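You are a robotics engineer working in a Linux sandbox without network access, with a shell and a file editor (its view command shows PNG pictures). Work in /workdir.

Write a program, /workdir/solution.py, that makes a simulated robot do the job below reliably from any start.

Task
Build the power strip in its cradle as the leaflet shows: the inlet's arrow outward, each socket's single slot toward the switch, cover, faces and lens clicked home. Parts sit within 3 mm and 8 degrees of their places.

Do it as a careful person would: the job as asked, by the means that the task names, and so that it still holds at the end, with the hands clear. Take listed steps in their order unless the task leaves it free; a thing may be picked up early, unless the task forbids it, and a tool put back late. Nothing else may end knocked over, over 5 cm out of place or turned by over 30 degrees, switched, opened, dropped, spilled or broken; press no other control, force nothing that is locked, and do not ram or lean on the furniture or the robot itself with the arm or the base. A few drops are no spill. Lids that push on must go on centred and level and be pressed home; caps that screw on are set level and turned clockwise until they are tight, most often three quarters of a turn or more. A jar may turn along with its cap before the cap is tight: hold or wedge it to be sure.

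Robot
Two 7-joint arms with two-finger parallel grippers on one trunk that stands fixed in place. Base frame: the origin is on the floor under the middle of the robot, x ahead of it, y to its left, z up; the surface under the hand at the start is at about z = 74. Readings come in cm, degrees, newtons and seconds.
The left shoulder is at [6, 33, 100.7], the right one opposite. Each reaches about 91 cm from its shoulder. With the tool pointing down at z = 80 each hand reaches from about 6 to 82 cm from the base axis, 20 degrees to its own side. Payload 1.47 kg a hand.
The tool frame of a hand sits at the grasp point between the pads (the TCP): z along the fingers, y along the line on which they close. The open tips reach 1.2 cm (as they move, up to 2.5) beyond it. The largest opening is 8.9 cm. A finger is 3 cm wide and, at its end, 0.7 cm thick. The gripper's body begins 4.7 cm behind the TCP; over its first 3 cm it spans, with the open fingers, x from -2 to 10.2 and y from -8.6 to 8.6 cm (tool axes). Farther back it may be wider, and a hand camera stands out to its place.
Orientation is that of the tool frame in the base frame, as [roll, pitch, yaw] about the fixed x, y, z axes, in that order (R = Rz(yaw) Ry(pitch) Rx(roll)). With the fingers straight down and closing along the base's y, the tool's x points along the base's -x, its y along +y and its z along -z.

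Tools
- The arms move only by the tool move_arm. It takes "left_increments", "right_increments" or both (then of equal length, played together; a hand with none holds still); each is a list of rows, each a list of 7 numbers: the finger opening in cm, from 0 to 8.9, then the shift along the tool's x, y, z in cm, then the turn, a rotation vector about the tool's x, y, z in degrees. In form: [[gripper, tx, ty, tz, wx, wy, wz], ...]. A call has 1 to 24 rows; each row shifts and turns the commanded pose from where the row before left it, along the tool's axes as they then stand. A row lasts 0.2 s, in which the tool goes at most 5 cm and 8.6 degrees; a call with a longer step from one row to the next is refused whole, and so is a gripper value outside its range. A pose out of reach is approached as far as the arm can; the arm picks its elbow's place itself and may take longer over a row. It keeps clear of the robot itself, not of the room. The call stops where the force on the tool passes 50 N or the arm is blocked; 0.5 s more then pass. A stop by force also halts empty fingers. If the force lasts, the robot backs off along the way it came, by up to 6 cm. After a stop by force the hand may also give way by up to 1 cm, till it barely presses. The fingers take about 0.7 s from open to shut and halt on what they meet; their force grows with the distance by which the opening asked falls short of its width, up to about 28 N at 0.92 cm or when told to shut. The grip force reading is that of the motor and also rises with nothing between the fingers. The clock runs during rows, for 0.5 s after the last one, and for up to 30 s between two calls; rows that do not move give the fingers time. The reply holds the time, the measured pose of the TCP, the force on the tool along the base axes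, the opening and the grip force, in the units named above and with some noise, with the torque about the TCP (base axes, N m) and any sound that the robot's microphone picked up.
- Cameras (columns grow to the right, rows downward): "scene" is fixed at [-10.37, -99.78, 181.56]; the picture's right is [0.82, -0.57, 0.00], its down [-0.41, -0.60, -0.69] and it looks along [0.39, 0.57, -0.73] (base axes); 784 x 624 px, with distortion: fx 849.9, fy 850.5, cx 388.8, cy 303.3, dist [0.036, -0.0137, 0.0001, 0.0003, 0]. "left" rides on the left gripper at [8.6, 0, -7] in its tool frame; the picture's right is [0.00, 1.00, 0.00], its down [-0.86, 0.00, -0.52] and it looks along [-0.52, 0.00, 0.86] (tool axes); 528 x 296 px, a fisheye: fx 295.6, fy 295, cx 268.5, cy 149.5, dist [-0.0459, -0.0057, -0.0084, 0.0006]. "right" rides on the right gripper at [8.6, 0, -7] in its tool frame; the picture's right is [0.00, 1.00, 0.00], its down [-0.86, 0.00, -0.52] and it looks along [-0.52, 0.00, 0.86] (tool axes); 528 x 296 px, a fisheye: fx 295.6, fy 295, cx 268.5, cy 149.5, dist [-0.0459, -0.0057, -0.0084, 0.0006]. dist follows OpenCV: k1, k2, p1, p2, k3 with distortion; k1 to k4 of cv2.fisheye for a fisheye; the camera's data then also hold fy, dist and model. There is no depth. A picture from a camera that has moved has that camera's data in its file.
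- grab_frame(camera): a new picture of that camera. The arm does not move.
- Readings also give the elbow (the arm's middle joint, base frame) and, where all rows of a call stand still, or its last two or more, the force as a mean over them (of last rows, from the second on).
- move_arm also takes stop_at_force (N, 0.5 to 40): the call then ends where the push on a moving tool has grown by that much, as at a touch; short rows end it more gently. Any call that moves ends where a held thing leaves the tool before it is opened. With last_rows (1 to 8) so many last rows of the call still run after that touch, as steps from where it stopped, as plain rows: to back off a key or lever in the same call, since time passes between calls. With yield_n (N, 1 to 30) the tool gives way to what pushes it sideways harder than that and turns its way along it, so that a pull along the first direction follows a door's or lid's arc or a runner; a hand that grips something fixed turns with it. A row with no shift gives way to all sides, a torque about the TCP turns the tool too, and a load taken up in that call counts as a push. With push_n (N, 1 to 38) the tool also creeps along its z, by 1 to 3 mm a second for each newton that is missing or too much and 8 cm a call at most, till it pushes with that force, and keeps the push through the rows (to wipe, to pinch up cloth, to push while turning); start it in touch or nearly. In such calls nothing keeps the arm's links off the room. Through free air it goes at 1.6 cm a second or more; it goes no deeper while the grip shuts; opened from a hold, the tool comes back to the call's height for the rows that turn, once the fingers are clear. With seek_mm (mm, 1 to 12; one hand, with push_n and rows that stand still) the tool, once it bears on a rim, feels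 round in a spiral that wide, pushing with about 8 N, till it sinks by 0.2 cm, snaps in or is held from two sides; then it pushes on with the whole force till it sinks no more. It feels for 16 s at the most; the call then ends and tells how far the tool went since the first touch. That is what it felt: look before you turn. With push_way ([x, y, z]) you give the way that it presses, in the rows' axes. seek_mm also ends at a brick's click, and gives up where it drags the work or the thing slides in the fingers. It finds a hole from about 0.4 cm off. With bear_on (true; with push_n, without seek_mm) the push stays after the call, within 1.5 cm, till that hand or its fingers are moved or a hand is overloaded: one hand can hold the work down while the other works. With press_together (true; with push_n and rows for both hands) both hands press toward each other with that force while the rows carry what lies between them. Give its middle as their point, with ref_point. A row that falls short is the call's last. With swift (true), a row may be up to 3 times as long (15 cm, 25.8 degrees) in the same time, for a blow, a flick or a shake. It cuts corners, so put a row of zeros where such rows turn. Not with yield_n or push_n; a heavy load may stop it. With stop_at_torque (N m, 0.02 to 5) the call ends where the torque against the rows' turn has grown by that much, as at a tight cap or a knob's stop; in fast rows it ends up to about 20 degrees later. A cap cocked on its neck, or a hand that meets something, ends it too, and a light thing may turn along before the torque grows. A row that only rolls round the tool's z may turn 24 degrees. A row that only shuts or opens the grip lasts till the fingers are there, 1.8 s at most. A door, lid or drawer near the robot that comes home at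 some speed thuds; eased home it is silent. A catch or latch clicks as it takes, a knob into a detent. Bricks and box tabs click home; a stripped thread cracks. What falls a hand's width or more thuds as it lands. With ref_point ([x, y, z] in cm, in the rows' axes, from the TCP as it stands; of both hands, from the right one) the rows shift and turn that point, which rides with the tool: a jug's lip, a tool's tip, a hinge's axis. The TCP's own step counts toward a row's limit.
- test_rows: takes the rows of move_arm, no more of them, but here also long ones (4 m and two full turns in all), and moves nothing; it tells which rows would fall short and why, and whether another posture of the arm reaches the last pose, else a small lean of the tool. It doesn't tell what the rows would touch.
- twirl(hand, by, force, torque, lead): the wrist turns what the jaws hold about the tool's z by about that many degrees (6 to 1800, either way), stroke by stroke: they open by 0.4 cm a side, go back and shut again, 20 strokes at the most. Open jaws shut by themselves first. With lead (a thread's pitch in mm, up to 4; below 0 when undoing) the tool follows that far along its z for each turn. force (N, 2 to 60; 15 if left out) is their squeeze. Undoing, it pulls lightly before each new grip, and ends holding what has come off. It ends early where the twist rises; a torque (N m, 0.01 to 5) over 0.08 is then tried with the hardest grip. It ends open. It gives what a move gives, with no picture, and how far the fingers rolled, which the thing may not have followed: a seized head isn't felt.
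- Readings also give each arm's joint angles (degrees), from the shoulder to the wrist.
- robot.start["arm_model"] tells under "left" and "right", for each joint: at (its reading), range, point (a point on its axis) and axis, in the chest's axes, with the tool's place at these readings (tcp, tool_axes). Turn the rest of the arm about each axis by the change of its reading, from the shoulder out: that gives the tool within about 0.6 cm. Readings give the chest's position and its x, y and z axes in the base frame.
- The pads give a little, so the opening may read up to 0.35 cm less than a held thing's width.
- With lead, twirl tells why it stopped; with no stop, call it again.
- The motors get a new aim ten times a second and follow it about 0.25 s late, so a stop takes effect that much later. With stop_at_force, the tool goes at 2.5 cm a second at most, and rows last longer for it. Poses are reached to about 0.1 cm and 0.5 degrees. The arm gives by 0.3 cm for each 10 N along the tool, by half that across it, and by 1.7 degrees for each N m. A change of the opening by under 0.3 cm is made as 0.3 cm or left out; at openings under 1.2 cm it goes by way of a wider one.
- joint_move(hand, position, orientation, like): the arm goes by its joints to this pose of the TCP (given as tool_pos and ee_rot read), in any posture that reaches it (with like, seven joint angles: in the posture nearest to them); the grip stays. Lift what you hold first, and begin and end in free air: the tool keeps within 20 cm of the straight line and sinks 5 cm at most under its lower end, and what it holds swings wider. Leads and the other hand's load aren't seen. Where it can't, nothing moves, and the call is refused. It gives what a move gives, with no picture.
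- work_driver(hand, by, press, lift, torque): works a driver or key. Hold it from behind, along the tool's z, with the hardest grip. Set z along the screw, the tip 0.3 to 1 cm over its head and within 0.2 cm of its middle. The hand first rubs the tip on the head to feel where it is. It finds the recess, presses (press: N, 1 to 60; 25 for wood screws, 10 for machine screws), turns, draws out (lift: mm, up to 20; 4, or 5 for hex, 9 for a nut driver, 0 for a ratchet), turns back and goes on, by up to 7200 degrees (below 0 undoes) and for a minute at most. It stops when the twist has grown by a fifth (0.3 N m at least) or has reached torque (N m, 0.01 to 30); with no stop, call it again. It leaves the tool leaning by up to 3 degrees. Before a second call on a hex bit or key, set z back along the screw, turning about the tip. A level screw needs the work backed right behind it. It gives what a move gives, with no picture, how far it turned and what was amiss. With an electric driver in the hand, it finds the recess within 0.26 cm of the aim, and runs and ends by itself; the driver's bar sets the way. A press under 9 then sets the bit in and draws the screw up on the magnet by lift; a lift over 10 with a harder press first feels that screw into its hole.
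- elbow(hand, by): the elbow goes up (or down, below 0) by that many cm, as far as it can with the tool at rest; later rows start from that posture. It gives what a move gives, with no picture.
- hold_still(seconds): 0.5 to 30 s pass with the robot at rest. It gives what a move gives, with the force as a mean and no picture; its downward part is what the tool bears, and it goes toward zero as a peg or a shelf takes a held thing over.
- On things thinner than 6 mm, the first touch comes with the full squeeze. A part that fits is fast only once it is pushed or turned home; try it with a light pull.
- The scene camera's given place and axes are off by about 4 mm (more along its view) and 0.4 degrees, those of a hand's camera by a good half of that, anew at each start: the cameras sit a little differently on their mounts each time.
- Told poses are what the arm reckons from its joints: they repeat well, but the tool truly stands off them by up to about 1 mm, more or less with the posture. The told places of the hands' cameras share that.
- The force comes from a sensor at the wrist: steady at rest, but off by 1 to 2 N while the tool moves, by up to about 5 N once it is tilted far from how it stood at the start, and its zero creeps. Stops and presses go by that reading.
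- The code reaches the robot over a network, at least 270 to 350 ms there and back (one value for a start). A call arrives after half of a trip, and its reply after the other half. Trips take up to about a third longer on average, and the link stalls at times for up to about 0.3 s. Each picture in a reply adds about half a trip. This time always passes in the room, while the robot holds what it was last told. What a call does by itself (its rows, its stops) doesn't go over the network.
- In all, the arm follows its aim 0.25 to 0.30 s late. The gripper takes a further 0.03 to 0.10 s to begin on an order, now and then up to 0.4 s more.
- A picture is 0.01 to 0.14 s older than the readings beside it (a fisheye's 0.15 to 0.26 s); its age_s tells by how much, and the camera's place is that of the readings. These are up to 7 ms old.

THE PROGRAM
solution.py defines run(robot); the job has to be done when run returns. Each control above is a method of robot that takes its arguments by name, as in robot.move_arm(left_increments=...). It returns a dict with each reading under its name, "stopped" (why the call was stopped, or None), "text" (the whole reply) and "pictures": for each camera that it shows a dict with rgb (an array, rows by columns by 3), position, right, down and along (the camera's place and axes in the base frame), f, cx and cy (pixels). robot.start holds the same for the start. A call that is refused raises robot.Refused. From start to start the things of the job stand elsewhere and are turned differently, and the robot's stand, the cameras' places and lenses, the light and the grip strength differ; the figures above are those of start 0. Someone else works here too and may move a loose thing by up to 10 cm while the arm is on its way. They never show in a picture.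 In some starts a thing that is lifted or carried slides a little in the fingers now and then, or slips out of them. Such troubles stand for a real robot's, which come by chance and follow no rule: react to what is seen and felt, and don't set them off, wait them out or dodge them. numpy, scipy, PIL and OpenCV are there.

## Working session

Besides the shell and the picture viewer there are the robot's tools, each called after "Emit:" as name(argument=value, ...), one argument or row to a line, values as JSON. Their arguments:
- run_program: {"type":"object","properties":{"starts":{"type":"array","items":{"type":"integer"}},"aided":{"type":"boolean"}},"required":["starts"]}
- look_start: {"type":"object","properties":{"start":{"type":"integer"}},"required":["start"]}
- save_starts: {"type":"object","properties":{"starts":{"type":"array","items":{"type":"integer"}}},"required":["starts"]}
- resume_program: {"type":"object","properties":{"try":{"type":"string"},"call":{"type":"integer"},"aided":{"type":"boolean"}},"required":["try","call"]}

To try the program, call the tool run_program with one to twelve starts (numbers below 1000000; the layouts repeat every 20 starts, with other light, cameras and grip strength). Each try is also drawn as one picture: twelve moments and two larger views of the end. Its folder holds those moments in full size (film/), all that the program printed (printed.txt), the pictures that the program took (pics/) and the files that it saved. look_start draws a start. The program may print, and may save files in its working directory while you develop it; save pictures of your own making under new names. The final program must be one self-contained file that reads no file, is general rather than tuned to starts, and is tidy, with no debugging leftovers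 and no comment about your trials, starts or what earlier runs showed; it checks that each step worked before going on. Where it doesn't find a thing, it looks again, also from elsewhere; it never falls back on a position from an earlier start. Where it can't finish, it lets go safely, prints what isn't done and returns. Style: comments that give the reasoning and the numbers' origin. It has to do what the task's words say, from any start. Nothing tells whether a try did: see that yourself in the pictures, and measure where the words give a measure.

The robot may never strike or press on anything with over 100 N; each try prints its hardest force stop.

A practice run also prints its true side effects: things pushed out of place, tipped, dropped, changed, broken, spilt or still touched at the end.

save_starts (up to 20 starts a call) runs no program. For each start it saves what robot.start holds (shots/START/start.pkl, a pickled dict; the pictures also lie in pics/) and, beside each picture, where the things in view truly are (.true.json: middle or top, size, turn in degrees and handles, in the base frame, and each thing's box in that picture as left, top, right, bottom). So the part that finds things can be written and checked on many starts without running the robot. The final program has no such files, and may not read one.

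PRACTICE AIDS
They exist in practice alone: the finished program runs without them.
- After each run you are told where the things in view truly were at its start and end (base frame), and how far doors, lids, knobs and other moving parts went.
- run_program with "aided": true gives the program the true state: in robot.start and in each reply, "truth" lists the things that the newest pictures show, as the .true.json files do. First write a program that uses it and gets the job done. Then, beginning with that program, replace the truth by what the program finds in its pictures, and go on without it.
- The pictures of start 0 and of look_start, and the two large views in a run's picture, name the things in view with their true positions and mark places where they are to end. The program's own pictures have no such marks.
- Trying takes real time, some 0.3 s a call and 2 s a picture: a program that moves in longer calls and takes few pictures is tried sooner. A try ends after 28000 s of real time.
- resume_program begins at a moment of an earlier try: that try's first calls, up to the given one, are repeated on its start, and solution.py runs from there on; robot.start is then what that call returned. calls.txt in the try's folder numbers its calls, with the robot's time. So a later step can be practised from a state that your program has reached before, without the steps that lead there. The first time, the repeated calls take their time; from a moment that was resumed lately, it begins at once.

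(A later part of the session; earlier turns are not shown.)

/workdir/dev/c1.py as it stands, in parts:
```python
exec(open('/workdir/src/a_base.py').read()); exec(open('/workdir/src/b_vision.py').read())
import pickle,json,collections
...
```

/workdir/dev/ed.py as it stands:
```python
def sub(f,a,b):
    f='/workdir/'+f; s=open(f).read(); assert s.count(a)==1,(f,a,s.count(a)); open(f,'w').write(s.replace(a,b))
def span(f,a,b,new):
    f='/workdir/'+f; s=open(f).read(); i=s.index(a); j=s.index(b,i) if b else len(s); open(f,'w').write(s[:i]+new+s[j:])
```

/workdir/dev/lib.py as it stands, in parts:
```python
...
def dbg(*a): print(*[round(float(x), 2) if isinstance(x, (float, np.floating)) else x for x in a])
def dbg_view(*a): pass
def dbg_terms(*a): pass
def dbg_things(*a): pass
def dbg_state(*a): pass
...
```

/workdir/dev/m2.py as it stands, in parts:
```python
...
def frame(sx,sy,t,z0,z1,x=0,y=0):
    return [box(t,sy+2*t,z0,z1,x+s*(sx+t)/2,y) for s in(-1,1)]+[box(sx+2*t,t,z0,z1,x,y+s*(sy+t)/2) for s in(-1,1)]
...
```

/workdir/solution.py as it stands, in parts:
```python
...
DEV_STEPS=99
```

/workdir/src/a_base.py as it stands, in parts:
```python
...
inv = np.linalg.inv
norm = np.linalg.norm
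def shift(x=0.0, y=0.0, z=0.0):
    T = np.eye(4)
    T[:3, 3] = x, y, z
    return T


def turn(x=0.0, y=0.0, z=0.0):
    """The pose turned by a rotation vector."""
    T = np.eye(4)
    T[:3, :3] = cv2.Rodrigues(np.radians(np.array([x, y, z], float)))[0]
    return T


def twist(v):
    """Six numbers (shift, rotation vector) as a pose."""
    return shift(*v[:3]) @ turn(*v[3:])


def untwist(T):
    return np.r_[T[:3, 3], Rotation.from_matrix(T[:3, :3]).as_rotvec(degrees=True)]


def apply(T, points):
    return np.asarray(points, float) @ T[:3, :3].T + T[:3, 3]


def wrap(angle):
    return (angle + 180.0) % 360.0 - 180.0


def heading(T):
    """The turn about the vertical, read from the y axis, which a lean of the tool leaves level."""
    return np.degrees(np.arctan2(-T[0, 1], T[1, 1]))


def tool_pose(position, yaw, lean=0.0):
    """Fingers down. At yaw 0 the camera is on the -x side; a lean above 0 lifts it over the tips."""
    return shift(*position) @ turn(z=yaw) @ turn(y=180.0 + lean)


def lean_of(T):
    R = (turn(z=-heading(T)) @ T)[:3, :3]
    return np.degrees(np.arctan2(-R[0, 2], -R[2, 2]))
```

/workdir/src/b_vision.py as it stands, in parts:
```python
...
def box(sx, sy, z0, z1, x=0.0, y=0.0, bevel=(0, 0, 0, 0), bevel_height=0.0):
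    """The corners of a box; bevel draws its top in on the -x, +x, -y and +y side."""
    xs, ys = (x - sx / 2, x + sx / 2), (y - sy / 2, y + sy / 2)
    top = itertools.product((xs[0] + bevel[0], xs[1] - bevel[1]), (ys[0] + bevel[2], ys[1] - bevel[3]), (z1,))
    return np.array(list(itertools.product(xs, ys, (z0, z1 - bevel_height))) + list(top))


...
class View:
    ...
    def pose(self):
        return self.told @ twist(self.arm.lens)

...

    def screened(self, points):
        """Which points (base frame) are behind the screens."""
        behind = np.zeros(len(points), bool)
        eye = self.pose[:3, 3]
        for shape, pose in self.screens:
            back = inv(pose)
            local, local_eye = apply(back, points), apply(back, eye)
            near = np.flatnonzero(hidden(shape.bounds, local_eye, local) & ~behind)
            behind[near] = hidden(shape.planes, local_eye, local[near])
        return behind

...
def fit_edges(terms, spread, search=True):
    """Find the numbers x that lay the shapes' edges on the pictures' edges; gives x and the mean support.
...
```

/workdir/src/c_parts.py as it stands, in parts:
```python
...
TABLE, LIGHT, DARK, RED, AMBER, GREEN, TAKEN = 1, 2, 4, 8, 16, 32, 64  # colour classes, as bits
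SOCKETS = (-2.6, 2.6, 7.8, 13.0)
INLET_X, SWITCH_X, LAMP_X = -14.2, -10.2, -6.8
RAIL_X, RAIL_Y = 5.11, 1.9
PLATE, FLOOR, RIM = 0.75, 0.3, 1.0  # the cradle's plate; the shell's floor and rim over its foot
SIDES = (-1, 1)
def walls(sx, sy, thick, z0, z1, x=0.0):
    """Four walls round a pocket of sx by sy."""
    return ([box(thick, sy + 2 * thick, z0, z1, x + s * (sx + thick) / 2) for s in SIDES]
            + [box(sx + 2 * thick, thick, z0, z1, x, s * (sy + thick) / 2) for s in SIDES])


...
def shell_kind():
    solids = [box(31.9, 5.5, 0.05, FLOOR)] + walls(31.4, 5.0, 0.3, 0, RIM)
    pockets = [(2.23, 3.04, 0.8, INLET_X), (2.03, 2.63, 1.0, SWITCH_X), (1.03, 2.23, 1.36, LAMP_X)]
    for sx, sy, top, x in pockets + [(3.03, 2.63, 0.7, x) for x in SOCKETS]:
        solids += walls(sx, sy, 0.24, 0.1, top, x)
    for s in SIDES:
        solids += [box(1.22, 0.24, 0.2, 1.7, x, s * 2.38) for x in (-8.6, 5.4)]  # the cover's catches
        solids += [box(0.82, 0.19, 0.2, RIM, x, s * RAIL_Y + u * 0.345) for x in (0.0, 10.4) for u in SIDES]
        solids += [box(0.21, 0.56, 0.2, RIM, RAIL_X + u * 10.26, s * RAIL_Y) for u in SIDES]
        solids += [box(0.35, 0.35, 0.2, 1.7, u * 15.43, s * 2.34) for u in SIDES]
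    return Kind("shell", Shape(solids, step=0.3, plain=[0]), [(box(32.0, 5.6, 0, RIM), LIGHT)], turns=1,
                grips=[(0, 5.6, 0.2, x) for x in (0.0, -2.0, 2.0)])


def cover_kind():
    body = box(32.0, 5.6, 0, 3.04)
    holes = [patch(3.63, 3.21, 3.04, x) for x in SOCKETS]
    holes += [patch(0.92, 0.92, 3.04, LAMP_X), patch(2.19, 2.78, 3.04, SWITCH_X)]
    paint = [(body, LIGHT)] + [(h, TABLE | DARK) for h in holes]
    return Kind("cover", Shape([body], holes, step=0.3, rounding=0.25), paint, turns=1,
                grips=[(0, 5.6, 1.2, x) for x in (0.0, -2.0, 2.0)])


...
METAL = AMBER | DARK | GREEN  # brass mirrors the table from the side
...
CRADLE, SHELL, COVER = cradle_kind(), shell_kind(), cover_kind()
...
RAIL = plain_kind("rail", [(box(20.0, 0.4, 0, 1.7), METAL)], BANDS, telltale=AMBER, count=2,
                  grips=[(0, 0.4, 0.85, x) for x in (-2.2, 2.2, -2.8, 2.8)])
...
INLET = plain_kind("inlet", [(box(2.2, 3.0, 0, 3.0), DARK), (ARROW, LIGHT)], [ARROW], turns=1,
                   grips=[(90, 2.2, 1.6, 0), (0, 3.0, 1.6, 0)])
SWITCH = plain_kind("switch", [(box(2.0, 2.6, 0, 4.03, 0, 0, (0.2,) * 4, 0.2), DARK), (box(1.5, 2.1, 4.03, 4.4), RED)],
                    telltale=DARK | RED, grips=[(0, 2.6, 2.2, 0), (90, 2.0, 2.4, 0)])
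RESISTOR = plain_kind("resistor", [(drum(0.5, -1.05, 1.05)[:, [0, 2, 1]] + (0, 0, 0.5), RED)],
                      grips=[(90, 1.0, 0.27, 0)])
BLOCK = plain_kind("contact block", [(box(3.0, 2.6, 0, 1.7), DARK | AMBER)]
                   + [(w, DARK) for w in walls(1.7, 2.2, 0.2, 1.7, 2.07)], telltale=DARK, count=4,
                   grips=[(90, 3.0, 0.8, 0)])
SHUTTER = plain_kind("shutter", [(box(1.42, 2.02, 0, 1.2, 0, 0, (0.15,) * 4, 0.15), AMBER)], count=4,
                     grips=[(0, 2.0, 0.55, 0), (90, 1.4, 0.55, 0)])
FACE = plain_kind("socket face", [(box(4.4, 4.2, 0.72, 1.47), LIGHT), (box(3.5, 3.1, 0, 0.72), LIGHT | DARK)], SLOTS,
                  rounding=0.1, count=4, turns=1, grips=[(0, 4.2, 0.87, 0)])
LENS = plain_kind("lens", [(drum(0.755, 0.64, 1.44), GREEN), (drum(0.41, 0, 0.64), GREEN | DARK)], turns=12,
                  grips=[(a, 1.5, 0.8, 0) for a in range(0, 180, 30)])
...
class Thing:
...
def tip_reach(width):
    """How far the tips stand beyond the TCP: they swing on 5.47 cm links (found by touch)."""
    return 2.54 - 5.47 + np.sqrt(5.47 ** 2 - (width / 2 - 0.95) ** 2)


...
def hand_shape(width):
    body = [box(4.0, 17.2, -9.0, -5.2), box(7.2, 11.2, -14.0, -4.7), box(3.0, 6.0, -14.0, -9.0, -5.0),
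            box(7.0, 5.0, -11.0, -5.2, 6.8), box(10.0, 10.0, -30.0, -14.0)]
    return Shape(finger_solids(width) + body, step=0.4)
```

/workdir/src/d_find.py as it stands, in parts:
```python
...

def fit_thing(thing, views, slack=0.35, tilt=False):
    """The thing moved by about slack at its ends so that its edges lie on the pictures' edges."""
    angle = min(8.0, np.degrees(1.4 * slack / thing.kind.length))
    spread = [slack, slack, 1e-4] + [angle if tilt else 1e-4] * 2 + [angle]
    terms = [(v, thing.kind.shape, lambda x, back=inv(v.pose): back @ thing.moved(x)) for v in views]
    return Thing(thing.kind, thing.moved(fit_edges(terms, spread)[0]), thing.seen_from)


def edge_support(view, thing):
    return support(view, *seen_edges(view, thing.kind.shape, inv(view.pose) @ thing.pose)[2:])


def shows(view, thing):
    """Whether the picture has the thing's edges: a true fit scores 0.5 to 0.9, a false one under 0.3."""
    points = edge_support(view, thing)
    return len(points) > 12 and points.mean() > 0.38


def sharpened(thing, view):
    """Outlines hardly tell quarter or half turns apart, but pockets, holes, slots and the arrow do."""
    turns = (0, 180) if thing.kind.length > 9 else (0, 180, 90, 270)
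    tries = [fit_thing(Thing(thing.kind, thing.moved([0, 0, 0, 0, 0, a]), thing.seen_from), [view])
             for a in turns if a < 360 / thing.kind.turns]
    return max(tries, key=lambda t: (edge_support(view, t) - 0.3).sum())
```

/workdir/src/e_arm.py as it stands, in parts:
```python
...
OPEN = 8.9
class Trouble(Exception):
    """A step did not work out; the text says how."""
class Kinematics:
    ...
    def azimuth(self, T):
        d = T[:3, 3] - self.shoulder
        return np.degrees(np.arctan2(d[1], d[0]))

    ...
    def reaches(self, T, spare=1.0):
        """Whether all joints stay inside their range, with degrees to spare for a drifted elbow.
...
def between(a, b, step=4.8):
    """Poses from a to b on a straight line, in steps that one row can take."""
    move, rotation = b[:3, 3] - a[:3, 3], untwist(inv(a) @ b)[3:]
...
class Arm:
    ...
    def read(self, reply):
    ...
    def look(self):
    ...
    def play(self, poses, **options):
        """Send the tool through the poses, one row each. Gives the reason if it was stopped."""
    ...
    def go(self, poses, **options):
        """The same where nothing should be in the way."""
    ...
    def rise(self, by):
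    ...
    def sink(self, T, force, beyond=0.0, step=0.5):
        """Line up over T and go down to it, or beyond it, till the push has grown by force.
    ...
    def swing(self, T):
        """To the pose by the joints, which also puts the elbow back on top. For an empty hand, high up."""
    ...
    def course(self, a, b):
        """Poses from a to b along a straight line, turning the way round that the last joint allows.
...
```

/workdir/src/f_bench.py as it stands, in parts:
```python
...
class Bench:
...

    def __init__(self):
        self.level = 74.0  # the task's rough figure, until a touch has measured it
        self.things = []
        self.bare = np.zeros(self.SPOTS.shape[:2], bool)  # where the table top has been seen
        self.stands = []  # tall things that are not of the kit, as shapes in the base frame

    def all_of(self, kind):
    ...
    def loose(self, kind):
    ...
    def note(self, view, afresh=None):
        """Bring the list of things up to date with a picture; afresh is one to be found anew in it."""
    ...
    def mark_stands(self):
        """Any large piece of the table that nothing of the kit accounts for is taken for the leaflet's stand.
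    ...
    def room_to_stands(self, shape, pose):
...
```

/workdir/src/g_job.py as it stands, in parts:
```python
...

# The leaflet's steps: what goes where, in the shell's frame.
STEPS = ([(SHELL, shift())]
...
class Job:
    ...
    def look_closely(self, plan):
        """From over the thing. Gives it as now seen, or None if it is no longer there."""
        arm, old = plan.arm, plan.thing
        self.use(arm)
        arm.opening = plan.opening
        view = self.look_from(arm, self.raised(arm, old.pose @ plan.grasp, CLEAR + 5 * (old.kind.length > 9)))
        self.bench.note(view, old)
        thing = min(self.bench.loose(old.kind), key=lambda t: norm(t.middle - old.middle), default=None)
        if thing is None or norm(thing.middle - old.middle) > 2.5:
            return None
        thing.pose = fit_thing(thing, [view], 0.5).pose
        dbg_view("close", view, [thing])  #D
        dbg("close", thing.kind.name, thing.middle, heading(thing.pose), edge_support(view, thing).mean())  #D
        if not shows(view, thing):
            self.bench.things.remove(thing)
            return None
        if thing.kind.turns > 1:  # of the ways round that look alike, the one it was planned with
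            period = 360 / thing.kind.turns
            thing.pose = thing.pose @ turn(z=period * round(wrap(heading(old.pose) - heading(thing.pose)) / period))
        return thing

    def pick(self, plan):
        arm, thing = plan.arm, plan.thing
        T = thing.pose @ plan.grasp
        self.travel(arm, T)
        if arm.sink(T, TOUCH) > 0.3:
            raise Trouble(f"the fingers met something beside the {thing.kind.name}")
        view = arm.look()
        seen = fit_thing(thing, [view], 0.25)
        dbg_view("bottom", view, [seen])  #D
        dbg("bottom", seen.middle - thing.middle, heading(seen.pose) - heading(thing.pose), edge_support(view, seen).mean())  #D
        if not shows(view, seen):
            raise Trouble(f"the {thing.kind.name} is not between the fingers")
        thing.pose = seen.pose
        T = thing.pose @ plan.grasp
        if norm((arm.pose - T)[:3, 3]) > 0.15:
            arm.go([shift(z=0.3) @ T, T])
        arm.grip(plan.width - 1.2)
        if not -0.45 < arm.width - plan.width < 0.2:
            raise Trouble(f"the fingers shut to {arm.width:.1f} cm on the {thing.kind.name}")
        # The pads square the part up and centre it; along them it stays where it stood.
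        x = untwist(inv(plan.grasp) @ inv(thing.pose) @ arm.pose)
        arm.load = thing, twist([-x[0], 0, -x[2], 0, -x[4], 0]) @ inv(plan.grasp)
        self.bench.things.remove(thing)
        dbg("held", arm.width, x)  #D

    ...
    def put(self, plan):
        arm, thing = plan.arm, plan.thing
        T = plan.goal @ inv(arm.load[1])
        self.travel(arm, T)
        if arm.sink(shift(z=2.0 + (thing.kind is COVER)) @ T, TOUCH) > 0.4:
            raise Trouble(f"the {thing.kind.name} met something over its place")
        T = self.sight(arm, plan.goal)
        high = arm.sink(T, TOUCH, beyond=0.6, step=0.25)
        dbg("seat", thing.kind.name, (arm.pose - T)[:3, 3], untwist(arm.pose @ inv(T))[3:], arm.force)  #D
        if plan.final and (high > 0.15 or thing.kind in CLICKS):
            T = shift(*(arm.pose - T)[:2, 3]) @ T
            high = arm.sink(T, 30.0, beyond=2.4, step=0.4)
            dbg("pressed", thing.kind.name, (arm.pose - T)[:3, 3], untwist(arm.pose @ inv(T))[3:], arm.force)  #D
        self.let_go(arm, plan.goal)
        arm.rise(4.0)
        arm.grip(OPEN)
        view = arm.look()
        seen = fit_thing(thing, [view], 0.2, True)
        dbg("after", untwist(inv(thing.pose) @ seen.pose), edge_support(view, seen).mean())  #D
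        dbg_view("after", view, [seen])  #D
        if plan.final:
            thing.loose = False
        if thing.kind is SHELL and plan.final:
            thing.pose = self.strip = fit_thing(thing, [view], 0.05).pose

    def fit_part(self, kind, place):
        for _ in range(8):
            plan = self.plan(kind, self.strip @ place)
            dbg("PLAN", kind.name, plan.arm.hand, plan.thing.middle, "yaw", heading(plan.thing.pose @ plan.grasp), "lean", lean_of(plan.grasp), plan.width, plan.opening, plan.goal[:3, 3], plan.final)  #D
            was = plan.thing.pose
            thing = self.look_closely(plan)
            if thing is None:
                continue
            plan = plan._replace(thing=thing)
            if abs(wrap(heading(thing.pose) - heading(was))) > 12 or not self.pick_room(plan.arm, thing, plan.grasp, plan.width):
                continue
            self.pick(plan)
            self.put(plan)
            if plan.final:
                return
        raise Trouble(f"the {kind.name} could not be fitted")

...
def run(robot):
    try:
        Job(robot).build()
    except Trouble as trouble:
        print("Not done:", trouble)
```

```bash
cd /workdir && python3 - <<'E'
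exec(open('dev/ed.py').read())
sub('src/c_parts.py','''                   + [(w, DARK) for w in walls(1.7, 2.2, 0.2, 1.7, 2.07)], telltale=DARK, count=4,
                   grips=[(90, 3.0, 0.8, 0)])''','''                   + [(w, DARK) for w in walls(1.7, 2.2, 0.2, 1.7, 2.07)] + [(box(1.0, 2.68, 0.7, 1.6), METAL)],
                   telltale=DARK, count=4, grips=[(90, 3.0, 0.85, 0), (0, 2.65, 0.5, 0)])''')
sub('src/c_parts.py','grips=[(0, 4.2, 0.87, 0)]','grips=[(0, 4.2, 0.87, 0), (90, 4.4, 0.87, 0)]')
sub('src/c_parts.py','grips=[(0, 5.6, 0.2, x) for x in (0.0, -2.0, 2.0)]','grips=[(0, 5.6, 0.2, x) for x in (0.0, -2.0, 2.0, -4.5, 4.5)]')
sub('src/c_parts.py','grips=[(0, 5.6, 1.2, x) for x in (0.0, -2.0, 2.0)]','grips=[(0, 5.6, 1.2, x) for x in (0.0, -2.0, 2.0, -4.5, 4.5)]')
sub('src/b_vision.py','''    def screened(self, points):''','''    def behind(self, things):
        """The same view, knowing that these things hide what lies behind them."""
        view = copy.copy(self)
        view.screens = self.screens + [(t.kind.shape, t.pose) for t in things]
        return view

    def screened(self, points):''')
span('src/d_find.py','def fit_thing(','def edge_support(','''def fit_thing(thing, view, slack=0.35, height=0.0):
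    """The thing moved so that its edges lie on the picture's: its ends by about slack, and height in z."""
    yaw, tilt = np.minimum(8.0, np.degrees(1.4 * np.array([slack, height]) / thing.kind.length))
    back = inv(view.pose)
    x, _ = fit_edges([(view, thing.kind.shape, lambda x: back @ thing.moved(x))],
                     np.maximum([slack, slack, height, tilt, tilt, yaw], 1e-4))
    return Thing(thing.kind, thing.moved(x), thing.seen_from)


''')
sub('src/d_find.py',"thing.seen_from), [view])\n","thing.seen_from), view)\n")
sub('src/f_bench.py',"thing.seen_from), [view])","thing.seen_from), view)")
sub('src/f_bench.py','''    def __init__(self):
        self.level = 74.0  # the task's rough figure, until a touch has measured it
''','''    def __init__(self, level):
        self.level = level
''')
E
sed -i 's/,\[v\],/,v,/' dev/t5.py dev/t4.py
cat > src/g_hands.py <<'E'


# --------------------------------------------------------------------------------------------------
# Moving the hands about over the table, and taking stock of it
# --------------------------------------------------------------------------------------------------

TOUCH = 6.0  # newtons; the force reading is off by up to 2 while the tool moves
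CLEAR = 7.0  # travelling height of the lowest point; the switch in the strip stands 5.5 cm high
DOWN = 31.0  # the lean at which a hand's camera looks straight down


class Hands:
    def __init__(self, robot):
        self.arms = [Arm(robot, "right"), Arm(robot, "left")]
        self.bench = Bench(74.0)  # the task's rough height, until a touch has measured it
        self.working = None  # the arm that is over the table; the other one waits at its side

    def bodies(self, arm, T):
        """The hand and what it holds, as (shape, pose), with the tool at T."""
        load = [(arm.load[0].kind.shape, T @ arm.load[1])] if arm.load else []
        return [(hand_shape(round(arm.opening if not load else arm.width, 1)), T)] + load

    def raised(self, arm, T, height=CLEAR):
        lowest = min(apply(pose, shape.points)[:, 2].min() for shape, pose in self.bodies(arm, T))
        return shift(z=max(0.0, self.bench.level + height - lowest)) @ T

    def route(self, arm, start, end):
        """A way between two raised poses, or None. Where the leaflet is in the way or a lean would
        overtax the wrist, the hand first draws in toward its shoulder and comes upright."""

        def drawn_in(T, by):
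            way = (arm.kinematics.shoulder - T[:3, 3]) * (1, 1, 0)
            spot = T[:3, 3] + way * min(by / norm(way), max(0.0, 1 - 30 / norm(way)))
            return [self.raised(arm, tool_pose(spot, heading(T), lean_of(T) * (by < 15)))] * (by > 0)

        def room(T):
            return min(self.bench.room_to_stands(*body) for body in self.bodies(arm, T))

        need = min(1.5, room(start) - 0.15, room(end) - 0.15)
        for first, last in sorted(itertools.product((0, 8, 16, 30), repeat=2), key=sum):
            stops = [start] + drawn_in(start, first) + drawn_in(end, last) + [end]
            path = sum((arm.course(a, b) for a, b in zip(stops, stops[1:])), [])
            if all(room(T) > need for T in path) and all(arm.kinematics.reaches(T, 0.3) for T in path[1::2]):
                return path
        return None

    def travel(self, arm, T):
        """Straight up, then across to over T. One arm at a time works over the table."""
        if self.working not in (None, arm):
            self.park()
        self.working = arm
        start = self.raised(arm, arm.aim)
        if start[2, 3] > arm.aim[2, 3] + 0.3:
            arm.go(between(arm.aim, start, 2.5))
        path = self.route(arm, arm.aim, self.raised(arm, T))
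        if path is None:
            raise Trouble(f"there is no free way for the {arm.hand} hand")
        arm.go(path)

    def waiting_pose(self, arm):
        spot = arm.kinematics.shoulder + (27, 17 * arm.side, 0)
        return tool_pose((spot[0], spot[1], self.bench.level + 32), arm.kinematics.azimuth(shift(*spot)) + 180)

    def park(self):
        """An elbow drifts outward over many moves and is set right here."""
        arm = self.working
        if arm:
            self.travel(arm, self.waiting_pose(arm))
            if abs(arm.joints[2]) > 10:
                arm.swing(self.waiting_pose(arm))
        self.working = None

    def look_from(self, arm, T):
        self.travel(arm, T)
        if arm.aim[2, 3] > T[2, 3] + 0.5 and arm.sink(T, TOUCH) > 0.4:
            raise Trouble("the hand met something on its way down to look")
        return arm.look()

    def viewpoint(self, arm, point, distance, around, lean):
        """The tool's pose that has the point in the middle of the picture, or None if it cannot be there.

        around is the hand's heading, counted from where its camera is on the shoulder's side.
        """
        T = tool_pose((0, 0, 0), arm.kinematics.azimuth(shift(*point)) + around, lean)
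        T = shift(*(point - apply(T @ arm.mount, (0, 0, distance)))) @ T
        free = self.bench.room(hand_shape(OPEN), T) > 1.5
        return T if free and arm.kinematics.reaches(T) and arm.kinematics.reaches(self.raised(arm, T)) else None

    def survey(self):
        """Pictures straight down from 48 cm, where the fingertips pass over anything up to 35 cm high."""
        views = []
        for arm in self.arms:
            arm.opening = OPEN
            arm.rise(max(0.0, self.bench.level + 38 - arm.pose[2, 3]))
        for arm in sorted(self.arms, key=lambda a: -a.side * a.pose[1, 3]):
            arm.swing(shift(z=6) @ self.waiting_pose(arm))
        for arm in self.arms[::-1]:
            for x, y in ((40, 27), (67, 27)) if arm.side > 0 else ((40, -42), (67, -42), (67, -10), (42, -10)):
                point = np.array([x, y, self.bench.level])
                T = self.viewpoint(arm, point, 48, 180 - arm.kinematics.azimuth(shift(*point)), DOWN)
                if T is not None:
                    views.append(self.look_from(arm, T))
                    self.bench.note(views[-1])
        self.bench.mark_stands()
        return views

    def search(self, kind, near):
        """Look for one more thing of the kind from 30 cm, in ever wider rings round a place."""
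        known = len(self.bench.loose(kind))
        grid = [np.array([x, y]) for x in (32, 50, 68, 82) for y in range(-70, 71, 20)]
        spots = [near[:2] + step for step in ((0, 0), (-8, 0), (8, 0))]
        for spot in spots + sorted(grid, key=lambda spot: norm(spot - near[:2])):
            point = np.append(spot, self.bench.level)
            arms = sorted(self.arms, key=lambda a: norm(a.kinematics.shoulder - point) - 15 * (a is self.working))
            for arm, lean, around in itertools.product(arms, (DOWN, 0, 55), (180, 150, 210, 90, 270, 30, 330)):
                T = self.viewpoint(arm, point, 30 + 8 * (kind.length > 9), around, lean)
                if T is not None:
                    arm.opening = OPEN
                    self.bench.note(self.look_from(arm, T))
                    break
            if len(self.bench.loose(kind)) > known:
                return
        raise Trouble(f"no {kind.name} was found")

    def touch_level(self, arm, cradle):
        """The table's height, from a touch of the shut fingertips on the cradle's plate."""
        spot = apply(cradle.pose, (-6, 0, PLATE + tip_reach(0)))
        T = tool_pose(spot, arm.kinematics.azimuth(shift(*spot)) + 180)
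        arm.opening = 0.0
        self.travel(arm, T)
        arm.sink(shift(z=1.0) @ T, TOUCH)
        high = arm.sink(T, 3.0, beyond=1.0, step=0.1)
        dbg("level", arm.hand, high, arm.force)  #D
        arm.rise(3.0)
        arm.opening = OPEN
        if abs(high) > 0.8:
            raise Trouble("the cradle's plate was not felt")
        return self.bench.level + high

    def calibrate(self, arm, cradle, views):
        """Find how the camera truly sits on the hand, from the cradle seen from several sides and heights."""
        views = [v for v in views if v.arm is arm]
        for end, rounds in ((-14, (90, 180, 270)), (14, (240, 120))):
            for around in rounds:
                T = self.viewpoint(arm, apply(cradle.pose, (end, 0, PLATE)), 15.5, around, 0)
                if T is not None:
                    views.append(self.look_from(arm, T))

        def placed(x):
            return cradle.moved([x[6], x[7], 0, 0, 0, x[8]])

        terms = [(v, CRADLE.shape, lambda x, told=v.told: inv(told @ twist(x[:6])) @ placed(x)) for v in views]
        x, fit = fit_edges(terms, [0.3] * 6 + [0.5, 0.5, 1.0])  # the task puts the mounting within 3 mm, 0.3 degrees
        arm.lens, cradle.pose = x[:6], placed(x)
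        dbg("calibrated", arm.hand, x, fit, len(views), cradle.pose[:3, 3], heading(cradle.pose))  #D
        for v in views: dbg_view("cal", v, [cradle])  #D

    def take_stock(self):
        """Find everything, then measure the table's height and the cameras, and go over the pictures again."""
        views = self.survey()
        if not self.bench.all_of(CRADLE):
            self.search(CRADLE, np.array([50.0, 0.0]))
        cradle = self.bench.all_of(CRADLE)[0]
        level = self.touch_level(self.arms[0], cradle)
        cradle.pose = shift(z=level - self.bench.level) @ cradle.pose
        for arm in self.arms[::-1]:
            self.calibrate(arm, cradle, views)
        self.bench = Bench(level)
        self.bench.things.append(cradle)
        for view in views:
            self.bench.note(view)
        self.bench.mark_stands()
        dbg_things(self.bench.things)  #D
        return cradle
E
cat > src/h_plan.py <<'E'


# --------------------------------------------------------------------------------------------------
# Choosing a hand and a grasp
# --------------------------------------------------------------------------------------------------

Plan = collections.namedtuple("Plan", "arm thing grasp width opening goal final")
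RELEASE = 0.7  # how much the fingers open to let go


def grasp_pose(kind, grip, flip, lean):
    """The tool's pose in the part's frame, with the part in the middle of the piece of pad that reaches it."""
    angle, width, height, along = grip
    side, tilt = (1 if lean >= 0 else -1), np.radians(max(abs(lean), 0.01))
    half = min(kind.shape.high[2] - height, 2.5) / 2
    middle = (min(half / np.tan(tilt), 3 / np.cos(tilt) - half * np.tan(tilt)) - half * np.tan(tilt)) / 2
    return (shift(along) @ turn(z=angle + flip) @ shift(side * middle, 0, height) @ turn(y=180 + lean)
            @ shift(1.5 * side, 0, -tip_reach(width)))


class Planner(Hands):
    def hand_room(self, arm, T, opening, thing):
        """The room round the hand at T and on its way down to there; below zero if it cannot be there."""
        if not (arm.kinematics.reaches(T) and arm.kinematics.reaches(shift(z=CLEAR) @ T)):
            return -1.0
        return self.bench.room(hand_shape(round(opening, 1)), T, [thing])

    def pick_room(self, arm, thing, grasp, width):
        """(cost, opening) for taking the thing that way, or None."""
        for spare, cost in ((1.8, 0.0), (0.9, 1.0)):
            room = self.hand_room(arm, thing.pose @ grasp, width + spare, thing)
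            if room > 0.1:
                return cost + 4 * max(0.0, 0.6 - room), width + spare
        return None

    def direct_plan(self, thing, target):
        """The best way to carry the thing straight to its place, as (cost, plan), or None."""
        kind, best = thing.kind, None
        options = [(0.2 * abs(lean) + 0.3 * n * (kind is not LENS) + 0.5 * (arm is not self.working), arm, grip, flip, lean)
                   for arm in self.arms for n, grip in enumerate(kind.grips) for flip in (0, 180)
                   for lean in (0, 8, -8, 16, -16)]
        for cost, arm, grip, flip, lean in sorted(options, key=lambda o: o[0]):
            if best and best[0] <= cost:
                break
            grasp = grasp_pose(kind, grip, flip, lean)
            pick = self.pick_room(arm, thing, grasp, grip[1])
            if pick and (not best or cost + pick[0] < best[0]):
                goals = [target @ turn(z=360 * i / kind.turns) for i in range(kind.turns)]
                rooms = [self.hand_room(arm, goal @ grasp, grip[1] + RELEASE, thing) for goal in goals]
                if max(rooms) > 0.03:
                    best = cost + pick[0], Plan(arm, thing, grasp, grip[1], pick[1], goals[np.argmax(rooms)], True)
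        return best

    def free_spots(self, near):
        """Places on bare table, the nearest first."""
        bench = self.bench
        bare = cv2.morphologyEx(bench.bare.astype(np.uint8), cv2.MORPH_CLOSE, np.ones((3, 3)))
        spots = bench.SPOTS[::4, ::4][cv2.distanceTransform(bare, cv2.DIST_L2, 3)[::4, ::4] * bench.CELL > 3.5]
        return np.insert(spots[np.argsort(norm(spots - near[:2], axis=1))], 2, bench.level, axis=1)

    def relay_plan(self, thing, target):
        """A way to set the thing down on the table where a hand can take it on to its place, or None."""
        kind, picks = thing.kind, []
        for lean in (0, 10, -10, 20, -20, 30, -30, 40):
            for arm, (angle, width, height, along), flip in itertools.product(self.arms, kind.grips, (0, 180)):
                low = min(height, max(0.25, kind.shape.high[2] - 2.0))
                grasp = grasp_pose(kind, (angle, width, low, along), flip, lean)
                pick = self.pick_room(arm, thing, grasp, width)
                if pick:
                    picks.append((0.1 * abs(lean) + pick[0], arm, grasp, width, pick[1]))
            if len(picks) > 3:
                break
        picks = sorted(picks, key=lambda p: p[0])[:6]
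        # Between the shoulders, 45 cm out, both hands reach well.
        for spot in self.free_spots(np.array([45.0, 0.0]))[:500 * bool(picks)]:
            for (_, arm, grasp, width, opening), angle in itertools.product(picks, (0, 45, -45, 90, -90, 180)):
                swept = arm.kinematics.azimuth(shift(*spot)) - arm.kinematics.azimuth(thing.pose)
                yaw = heading(target) + 2 * angle if kind.length > 9 else heading(thing.pose) + swept + angle
                goal = shift(*spot) @ turn(z=yaw)
                if (self.bench.room(kind.shape, goal, [thing]) < 2.0
                        or self.hand_room(arm, goal @ grasp, width + RELEASE, thing) < 0.8):
                    continue
                was, thing.pose = thing.pose, goal
                onward = self.direct_plan(thing, target)
                thing.pose = was
                if onward and onward[0] < 1.5:
                    return Plan(arm, thing, grasp, width, opening, goal, False)
        return None

    def plan(self, kind, target):
        things = self.bench.loose(kind)
        direct = [p for p in (self.direct_plan(t, target) for t in things) if p]
        if direct:
            return min(direct, key=lambda p: p[0])[1]
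        for thing in things:
            plan = self.relay_plan(thing, target)
            if plan:
                return plan
        raise Trouble(f"no hand can get at the {kind.name}")
E
rm src/g_job.py; cat > src/i_job.py <<'E'


# --------------------------------------------------------------------------------------------------
# The job
# --------------------------------------------------------------------------------------------------

# The leaflet's steps: what goes where, in the shell's frame.
STEPS = ([(SHELL, shift())]
         + [(RAIL, shift(RAIL_X, s * RAIL_Y, FLOOR)) for s in SIDES]
         + [(INLET, shift(INLET_X, 0, FLOOR)), (SWITCH, shift(SWITCH_X, 0, FLOOR)), (RESISTOR, shift(LAMP_X, 0, 1.15))]
         + [(BLOCK, shift(x, 0, FLOOR)) for x in SOCKETS[::-1]]
         + [(SHUTTER, shift(x, 0, FLOOR + 1.7)) for x in SOCKETS[::-1]]
         + [(COVER, shift(0, 0, RIM))]
         + [(FACE, shift(x, 0, RIM + 3.04 - 0.72)) for x in SOCKETS]
         + [(LENS, shift(LAMP_X, 0, RIM + 3.04 - 0.64))])
CLICKS = (COVER, FACE, LENS)
DROP_IN = (SHELL, RAIL, RESISTOR)  # these have play in their seats; all others are push fits
FIRM = 32.0  # newtons; with the arm's lag the push peaks some 6 N higher, past the 35 N of the tightest fits
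SOFTNESS = 0.07  # cm that the arm stays behind its aim for each newton


class Job(Planner):
    def __init__(self, robot):
        super().__init__(robot)
        self.done = 0  # how many of the leaflet's steps
        self.strip = None  # the shell's frame: where it is to go, then where it is
        self.last_seen = {}  # for each kind, where one went missing

    def look_closely(self, plan):
        """From over the thing. Gives it as now seen, or None if it is no longer there."""
        arm, old = plan.arm, plan.thing
        self.last_seen[old.kind] = old.middle
        arm.opening = plan.opening
        view = self.look_from(arm, self.raised(arm, old.pose @ plan.grasp, CLEAR + 5 * (old.kind.length > 9)))
        self.bench.note(view, old)
        thing = min(self.bench.loose(old.kind), key=lambda t: norm(t.middle - old.middle), default=None)
        if thing is None or norm(thing.middle - old.middle) > 2.5:
            return None
        thing.pose = fit_thing(thing, view, 0.4).pose
        dbg_view("close", view, [thing])  #D
        dbg("close", thing.kind.name, thing.middle, heading(thing.pose), edge_support(view, thing).mean())  #D
        if not shows(view, thing):
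            self.bench.things.remove(thing)
            return None
        period = 360 / thing.kind.turns  # of the ways round that look alike, the one it was planned with
        thing.pose = thing.pose @ turn(z=period * round(wrap(heading(old.pose) - heading(thing.pose)) / period))
        return thing

    def grasp(self, plan):
        """Shut the fingers on the thing between them."""
        arm, thing = plan.arm, plan.thing
        arm.grip(plan.width - 1.2)
        if not -0.45 < arm.width - plan.width < 0.25:
            raise Trouble(f"the fingers shut to {arm.width:.1f} cm on the {thing.kind.name}")
        # The pads square the part up and centre it; along them it stays where it stood.
        x = untwist(inv(arm.pose) @ thing.pose @ plan.grasp)
        arm.load = thing, twist([x[0], 0, x[2], 0, x[4], 0]) @ inv(plan.grasp)
        self.bench.things.remove(thing)
        dbg("held", arm.width, x)  #D

    def pick(self, plan):
        arm, thing = plan.arm, plan.thing
        T = thing.pose @ plan.grasp
        if norm((arm.aim - T)[:2, 3]) > 1.0 or norm(untwist(inv(arm.aim) @ T)[3:]) > 4:
            self.travel(arm, T)
        if arm.sink(T, TOUCH) > 0.3:
            raise Trouble(f"the fingers met something beside the {thing.kind.name}")
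        view = arm.look()
        seen = fit_thing(thing, view, 0.2)
        dbg_view("bottom", view, [seen])  #D
        dbg("bottom", seen.middle - thing.middle, heading(seen.pose) - heading(thing.pose), edge_support(view, seen).mean())  #D
        if not shows(view, seen):
            raise Trouble(f"the {thing.kind.name} is not between the fingers")
        thing.pose = seen.pose
        T = thing.pose @ plan.grasp
        if norm((arm.pose - T)[:3, 3]) > 0.2:
            arm.go([shift(z=0.3) @ T, T])
        self.grasp(plan)

    def strip_offset(self, view):
        """How far the strip shows from where it is reckoned to be: the arm's own error, and the shell's play."""
        fixed = [t for t in self.bench.things if not t.loose]
        marks = [t for t in fixed if t.kind not in (CRADLE, RAIL, RESISTOR)] or fixed
        centre, back = shift(*view.tool[:3, 3]), inv(view.pose)

        def offset(x):
            return centre @ twist([x[0], x[1], 0, 0, 0, x[2]]) @ inv(centre)

        terms = [(view.behind(u for u in fixed if u is not t), t.kind.shape, lambda x, t=t: back @ offset(x) @ t.pose)
                 for t in marks]
        x, fit = fit_edges(terms, [0.1, 0.1, 0.2])
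        dbg("strip", x, fit)  #D
        dbg_terms("strip", view, terms, x)  #D
        return offset(x)

    def sight_load(self, arm, view):
        """Where the part is in the fingers. It is taken to have slid only if that fits plainly better."""
        thing, held = arm.load
        middle, back = shift(*apply(held, thing.kind.middle) * (0, 0, 1)), inv(view.pose) @ view.tool

        def moved(x):
            return middle @ twist(x) @ inv(middle) @ held

        terms = [(view, thing.kind.shape, lambda x: back @ moved(x))]
        still, fit = fit_edges(terms, [0.06, 0.05, 0.03, 0.2, 0.2, 0.2], search=False)
        slid, better = fit_edges(terms, [0.25, 0.05, 0.2, 0.2, 3.0, 0.2])
        dbg("load", still, fit, slid, better)  #D
        dbg_terms("load", view, terms, slid if better > fit + 0.07 else still)  #D
        if max(fit, better) < 0.3:
            raise Trouble(f"the {thing.kind.name} does not sit right in the fingers")
        arm.load = thing, moved(slid if better > fit + 0.07 else still)

    def sight(self, arm, goal):
        """The tool's pose that brings the part to its goal in the strip.

        One picture shows both the part in the fingers and the strip under it, so most errors cancel.
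        """
        view = arm.look()
        self.sight_load(arm, view)
        thing, held = arm.load
        return self.strip_offset(view.behind([Thing(thing.kind, view.tool @ held)])) @ goal @ inv(held)

    def let_go(self, arm, pose):
        thing = arm.load[0]
        arm.grip(arm.width + RELEASE)
        arm.load, thing.pose = None, pose
        self.bench.things.append(thing)
        arm.rise(4.0)

    def seat(self, arm, T):
        """Set the part down at T, and push it home if it needs that. Gives whether it went in."""
        kind = arm.load[0].kind
        touched = high = arm.sink(T, TOUCH, beyond=0.8, step=0.3)
        dbg("touch", kind.name, (arm.pose - T)[:3, 3], untwist(arm.pose @ inv(T))[3:], arm.force)  #D
        if kind not in DROP_IN and touched < 1.2:
            T = shift(*(arm.pose - T)[:2, 3]) @ T  # the seat's bevel has led the hand to the middle
            high = arm.sink(T, FIRM, beyond=0.5 + FIRM * SOFTNESS, step=0.35)
            dbg("pressed", kind.name, (arm.pose - T)[:3, 3], untwist(arm.pose @ inv(T))[3:], arm.force)  #D
        return high < (0.5 if touched - high > 0.2 or kind is RESISTOR else 0.25)

    def inspect(self, arm, thing):
        """The thing in the strip as a picture shows it, and how far its worst corner is from its place."""
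        arm.grip(OPEN)
        view = arm.look()
        others = [t for t in self.bench.things if not t.loose]
        there = Thing(thing.kind, self.strip_offset(view.behind([thing])) @ thing.pose)
        view = view.behind(others)
        seen = fit_thing(there, view, 0.06, 0.25)
        if not shows(view, seen):
            seen = fit_thing(there, view, 0.4, 0.4)
        corners = np.vstack(thing.kind.shape.solids)
        off = norm(apply(seen.pose, corners) - apply(there.pose, corners), axis=1).max()
        dbg("after", untwist(inv(there.pose) @ seen.pose), off, edge_support(view, seen).mean())  #D
        dbg_view("after", view, [seen])  #D
        return (seen, off) if shows(view, seen) else (None, np.inf)

    def insert(self, plan):
        arm, thing = plan.arm, plan.thing
        hover = shift(z=2.0 + (thing.kind is COVER))
        T = plan.goal @ inv(arm.load[1])
        self.travel(arm, T)
        if arm.sink(hover @ T, TOUCH) > 0.4:
            raise Trouble(f"the {thing.kind.name} met something over its place")
        # The pads centre the part between them, so a miss is most likely along them.
        for nudge in ((0, 0), (0, 0), (0.15, 0), (-0.15, 0), (0, 0.12), (0, -0.12), (0.3, 0), (-0.3, 0)):
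            T = self.sight(arm, plan.goal) @ shift(*nudge)
            if self.seat(arm, T):
                break
            arm.go(between(arm.aim, hover @ T, 1.0))
        else:
            raise Trouble(f"the {thing.kind.name} does not go into its place")
        self.let_go(arm, plan.goal)
        seen, off = self.inspect(arm, thing)
        thing.loose = False
        if thing.kind is SHELL and seen:
            x = untwist(inv(thing.pose) @ seen.pose)
            thing.pose = self.strip = thing.pose @ twist(x * (1, 1, 0, 0, 0, 1))

    def set_down(self, plan):
        """On the table, for another grasp."""
        arm = plan.arm
        self.travel(arm, plan.goal @ inv(arm.load[1]))
        self.sight_load(arm, arm.look())
        if arm.sink(plan.goal @ inv(arm.load[1]), TOUCH, beyond=0.8) > 0.6:
            raise Trouble(f"the {plan.thing.kind.name} met something over the table")
        self.let_go(arm, plan.goal)

    def fit_part(self, kind, place):
        for _ in range(8):
            if not self.bench.loose(kind):
                self.search(kind, self.last_seen.get(kind, self.strip[:3, 3]))
            plan = self.plan(kind, self.strip @ place)
            dbg("PLAN", kind.name, plan.arm.hand, plan.thing.middle, "yaw", heading(plan.thing.pose @ plan.grasp), "lean", lean_of(plan.grasp), plan.width, plan.opening, plan.goal[:3, 3], plan.final)  #D
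            was = plan.thing.pose
            thing = self.look_closely(plan)
            if thing is None:
                continue
            plan = plan._replace(thing=thing)
            if abs(wrap(heading(thing.pose) - heading(was))) > 12 or not self.pick_room(plan.arm, thing, plan.grasp, plan.width):
                continue
            self.pick(plan)
            if plan.final:
                return self.insert(plan)
            self.set_down(plan)
        raise Trouble(f"the {kind.name} could not be fitted")

    def build(self):
        if self.strip is None:  #D
            self.strip = self.take_stock().pose @ shift(z=PLATE)
        while self.done < len(STEPS):
            dbg_state(self)  #D
            if self.done >= DEV_STEPS: return  #D
            self.fit_part(*STEPS[self.done])
            self.done += 1
        self.park()


def run(robot):
    try:
        Job(robot).build()
    except Trouble as trouble:
        print("Not done:", trouble)
E
./mk.sh
```

```text
1543 solution.py
```

Emit:
run_program(
  starts=[0],
)

```text
start 0: the program ran to its end; ended at 971 s after 462 calls; force stops 0; side effects: none; picture: runs/015_start0/film.png
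truly, at the start (base frame, cm): lower shell middle [40.3, -25.5, 74.9], turned -87.0 degrees; contact rail middle [58.4, -50.0, 75.2], turned -7.0 degrees; contact rail middle [57.9, -53.8, 75.2], turned -7.0 degrees; mains inlet middle [61.4, 33.9, 75.5], turned 78.0 degrees; rocker switch middle [52.7, 10.0, 76.2], turned -101.0 degrees; sleeved resistor middle [67.9, 30.0, 74.5], turned 147.0 degrees; contact block middle [42.5, 17.1, 75.0], turned 23.0 degrees; safety shutter middle [48.5, 39.6, 74.6], turned -105.0 degrees; contact block middle [45.3, -4.8, 75.0], turned 168.0 degrees; safety shutter middle [67.7, 25.3, 74.6], turned 52.0 degrees; contact block middle [75.3, -11.7, 75.0], turned 23.0 degrees; safety shutter middle [43.1, 24.2, 74.6], turned 93.0 degrees; contact block middle [41.3, 8.3, 75.0], turned -60.0 degrees; safety shutter middle [66.9, 20.4, 74.6], turned -70.0 degrees; strip cover middle [67.7, -8.0, 75.5], turned -91.0 degrees; socket face middle [74.0, -33.1, 74.7], turned -24.0 degrees
truly, at the end (base frame, cm): lower shell middle [56.8, -13.4, 75.7], turned -90.0 degrees; contact rail middle [54.9, -18.4, 75.9], turned 90.0 degrees; contact rail middle [58.8, -18.5, 75.9], turned 90.0 degrees; mains inlet middle [56.8, 0.8, 76.6], turned -90.0 degrees; rocker switch middle [56.9, -3.3, 77.3], turned 90.0 degrees; sleeved resistor middle [56.8, -6.7, 76.4], turned -90.0 degrees; contact block middle [56.9, -26.4, 76.1], turned 90.0 degrees; safety shutter middle [56.9, -10.8, 77.5], turned 90.0 degrees; contact block middle [56.8, -16.0, 76.1], turned -90.0 degrees; safety shutter middle [56.9, -16.0, 77.5], turned -90.0 degrees; contact block middle [56.9, -10.8, 76.1], turned -90.0 degrees; safety shutter middle [56.9, -26.4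, 77.5], turned -90.0 degrees; contact block middle [56.9, -21.2, 76.1], turned -90.0 degrees; safety shutter middle [56.9, -21.2, 77.5], turned -90.0 degrees; strip cover middle [56.8, -13.4, 77.5], turned -90.0 degrees; socket face middle [56.8, -21.2, 79.1], turned -90.0 degrees
0.07  0.09  0.07] F [-0.2 -0.1  0.1] w 8.88 J [ 14. 116. -79.]  
[446] strip [ 0.01 -0.1   0.08] 0.72
[446] after [ 0.05  0.02  0.18 -0.26 -2.99  0.19] 0.3 0.86
[446] STATE step 19 time 934.1
[446] PLAN lens right [ 65.85 -36.19  74.72] yaw 113.77 lean -0.0 1.5 3.3 [56.85 -6.61 78.15] True
    .447 r 24  [ 65.9  -36.22  83.41] off [ 0.05 -0.03 -0.09  0.14  0.17 -0.07] F [-0.2  0.4  0.1] w 3.28 J [-13.  94.  58.]  
[448] close lens [ 65.87 -36.19  74.72] 25.59 0.91
    .449 r 13 {'stop_at_force': 6.0} [ 65.84 -36.18  77.41] off [-0.03  0.01  0.07  0.09  0.27 -0.09] F [-0.2  0.2  0.1] w 3.28 J [-12.  95.  55.]  
[450] bottom [ 0.   -0.03 -0.  ] 0.62 0.61
    .451 r 1  [ 65.86 -36.19  77.42] off [ 0.02 -0.01  0.01  0.05  0.13 -0.09] F [-0.2  0.1  0.1] w 1.48 J [-12.  95.  55.]  
[451] held 1.48 [ 0.03  0.    0.08  0.1   0.1  -0.71]
    .452 r 3  [ 65.86 -36.17  84.45] off [ 0.02  0.01  0.03  0.05  0.13 -0.09] F [ 0.1  0.1 -0.2] w 1.48 J [-13.  93.  56.]  
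    .453 r 22  [56.79 -6.67 84.46] off [-0.06 -0.03  0.04  0.2  -0.    0.01] F [0.4 0.1 0. ] w 1.48 J [ 20. 101. -55.]  
    .454 r 3 {'stop_at_force': 6.0} [56.87 -6.7  83.57] off [ 0.02 -0.06 -0.    0.1  -0.1   0.01] F [ 0.   0.1 -0.1] w 1.48 J [ 20. 102. -55.]  
[455] load [-0.01 -0.01 -0.   -0.    0.   -0.  ] 0.75 [-0.03 -0.01  0.02 -0.   -0.02 -0.  ] 0.75
[455] strip [ 0.02 -0.11 -0.05] 0.51
    .456 r 10 {'stop_at_force': 6.0} [56.9  -6.66 81.85] off [ 0.02  0.09  1.08  0.1  -0.1   0.06] F [-0.3 -0.1  0.9] w 1.48 J [ 19. 102. -54.] stopped in row 9 (right hand): F 
[456] touch lens [0.02 0.09 0.28] [ 0.1  -0.1   0.06] [-0.3 -0.1  0.9]
    .457 r 10 {'stop_at_force': 32.0} [56.84 -6.65 81.69] off [-0.06  0.01  2.86  0.2  -0.    0.06] F [-1.1 -0.4  1. ] w 1.48 J [ 19. 102. -54.] stopped in row 8 (right hand): F {'heard': 'snap'}
[457] pressed lens [-0.06  0.01  0.12] [ 0.2  -0.    0.06] [-1.1 -0.4  1. ]
    .458 r 1  [56.92 -6.57 81.6 ] off [ 0.02  0.09 -0.09  0.2  -0.1   0.06] F [-0.1  0.2  0. ] w 2.2 J [ 19. 102. -54.]  
    .459 r 2  [56.91 -6.67 85.57] off [ 0.01 -0.01 -0.12  0.2  -0.1   0.06] F [-0.2 -0.3 -0.4] w 2.2 J [ 20. 101. -55.]  
    .460 r 1  [56.92 -6.62 85.62] off [ 0.01  0.05  0.05  0.2  -0.    0.06] F [-0.2  0.   0.1] w 8.84 J [ 20. 100. -55.]  
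[461] strip [ 0.02 -0.22 -0.08] 0.62
[461] after [ 0.02 -0.02 -0.06  0.18 -1.9  -0.18] 0.09 0.87
    .462 r 22  [ 32.96 -50.02 106.01] off [-0.03  0.    0.01 -0.05 -0.08  0.1 ] F [ 0.1 -0.1  0.1] w 8.84 J [ -3. 130.   2.]  
real time 981 cpu 49
```

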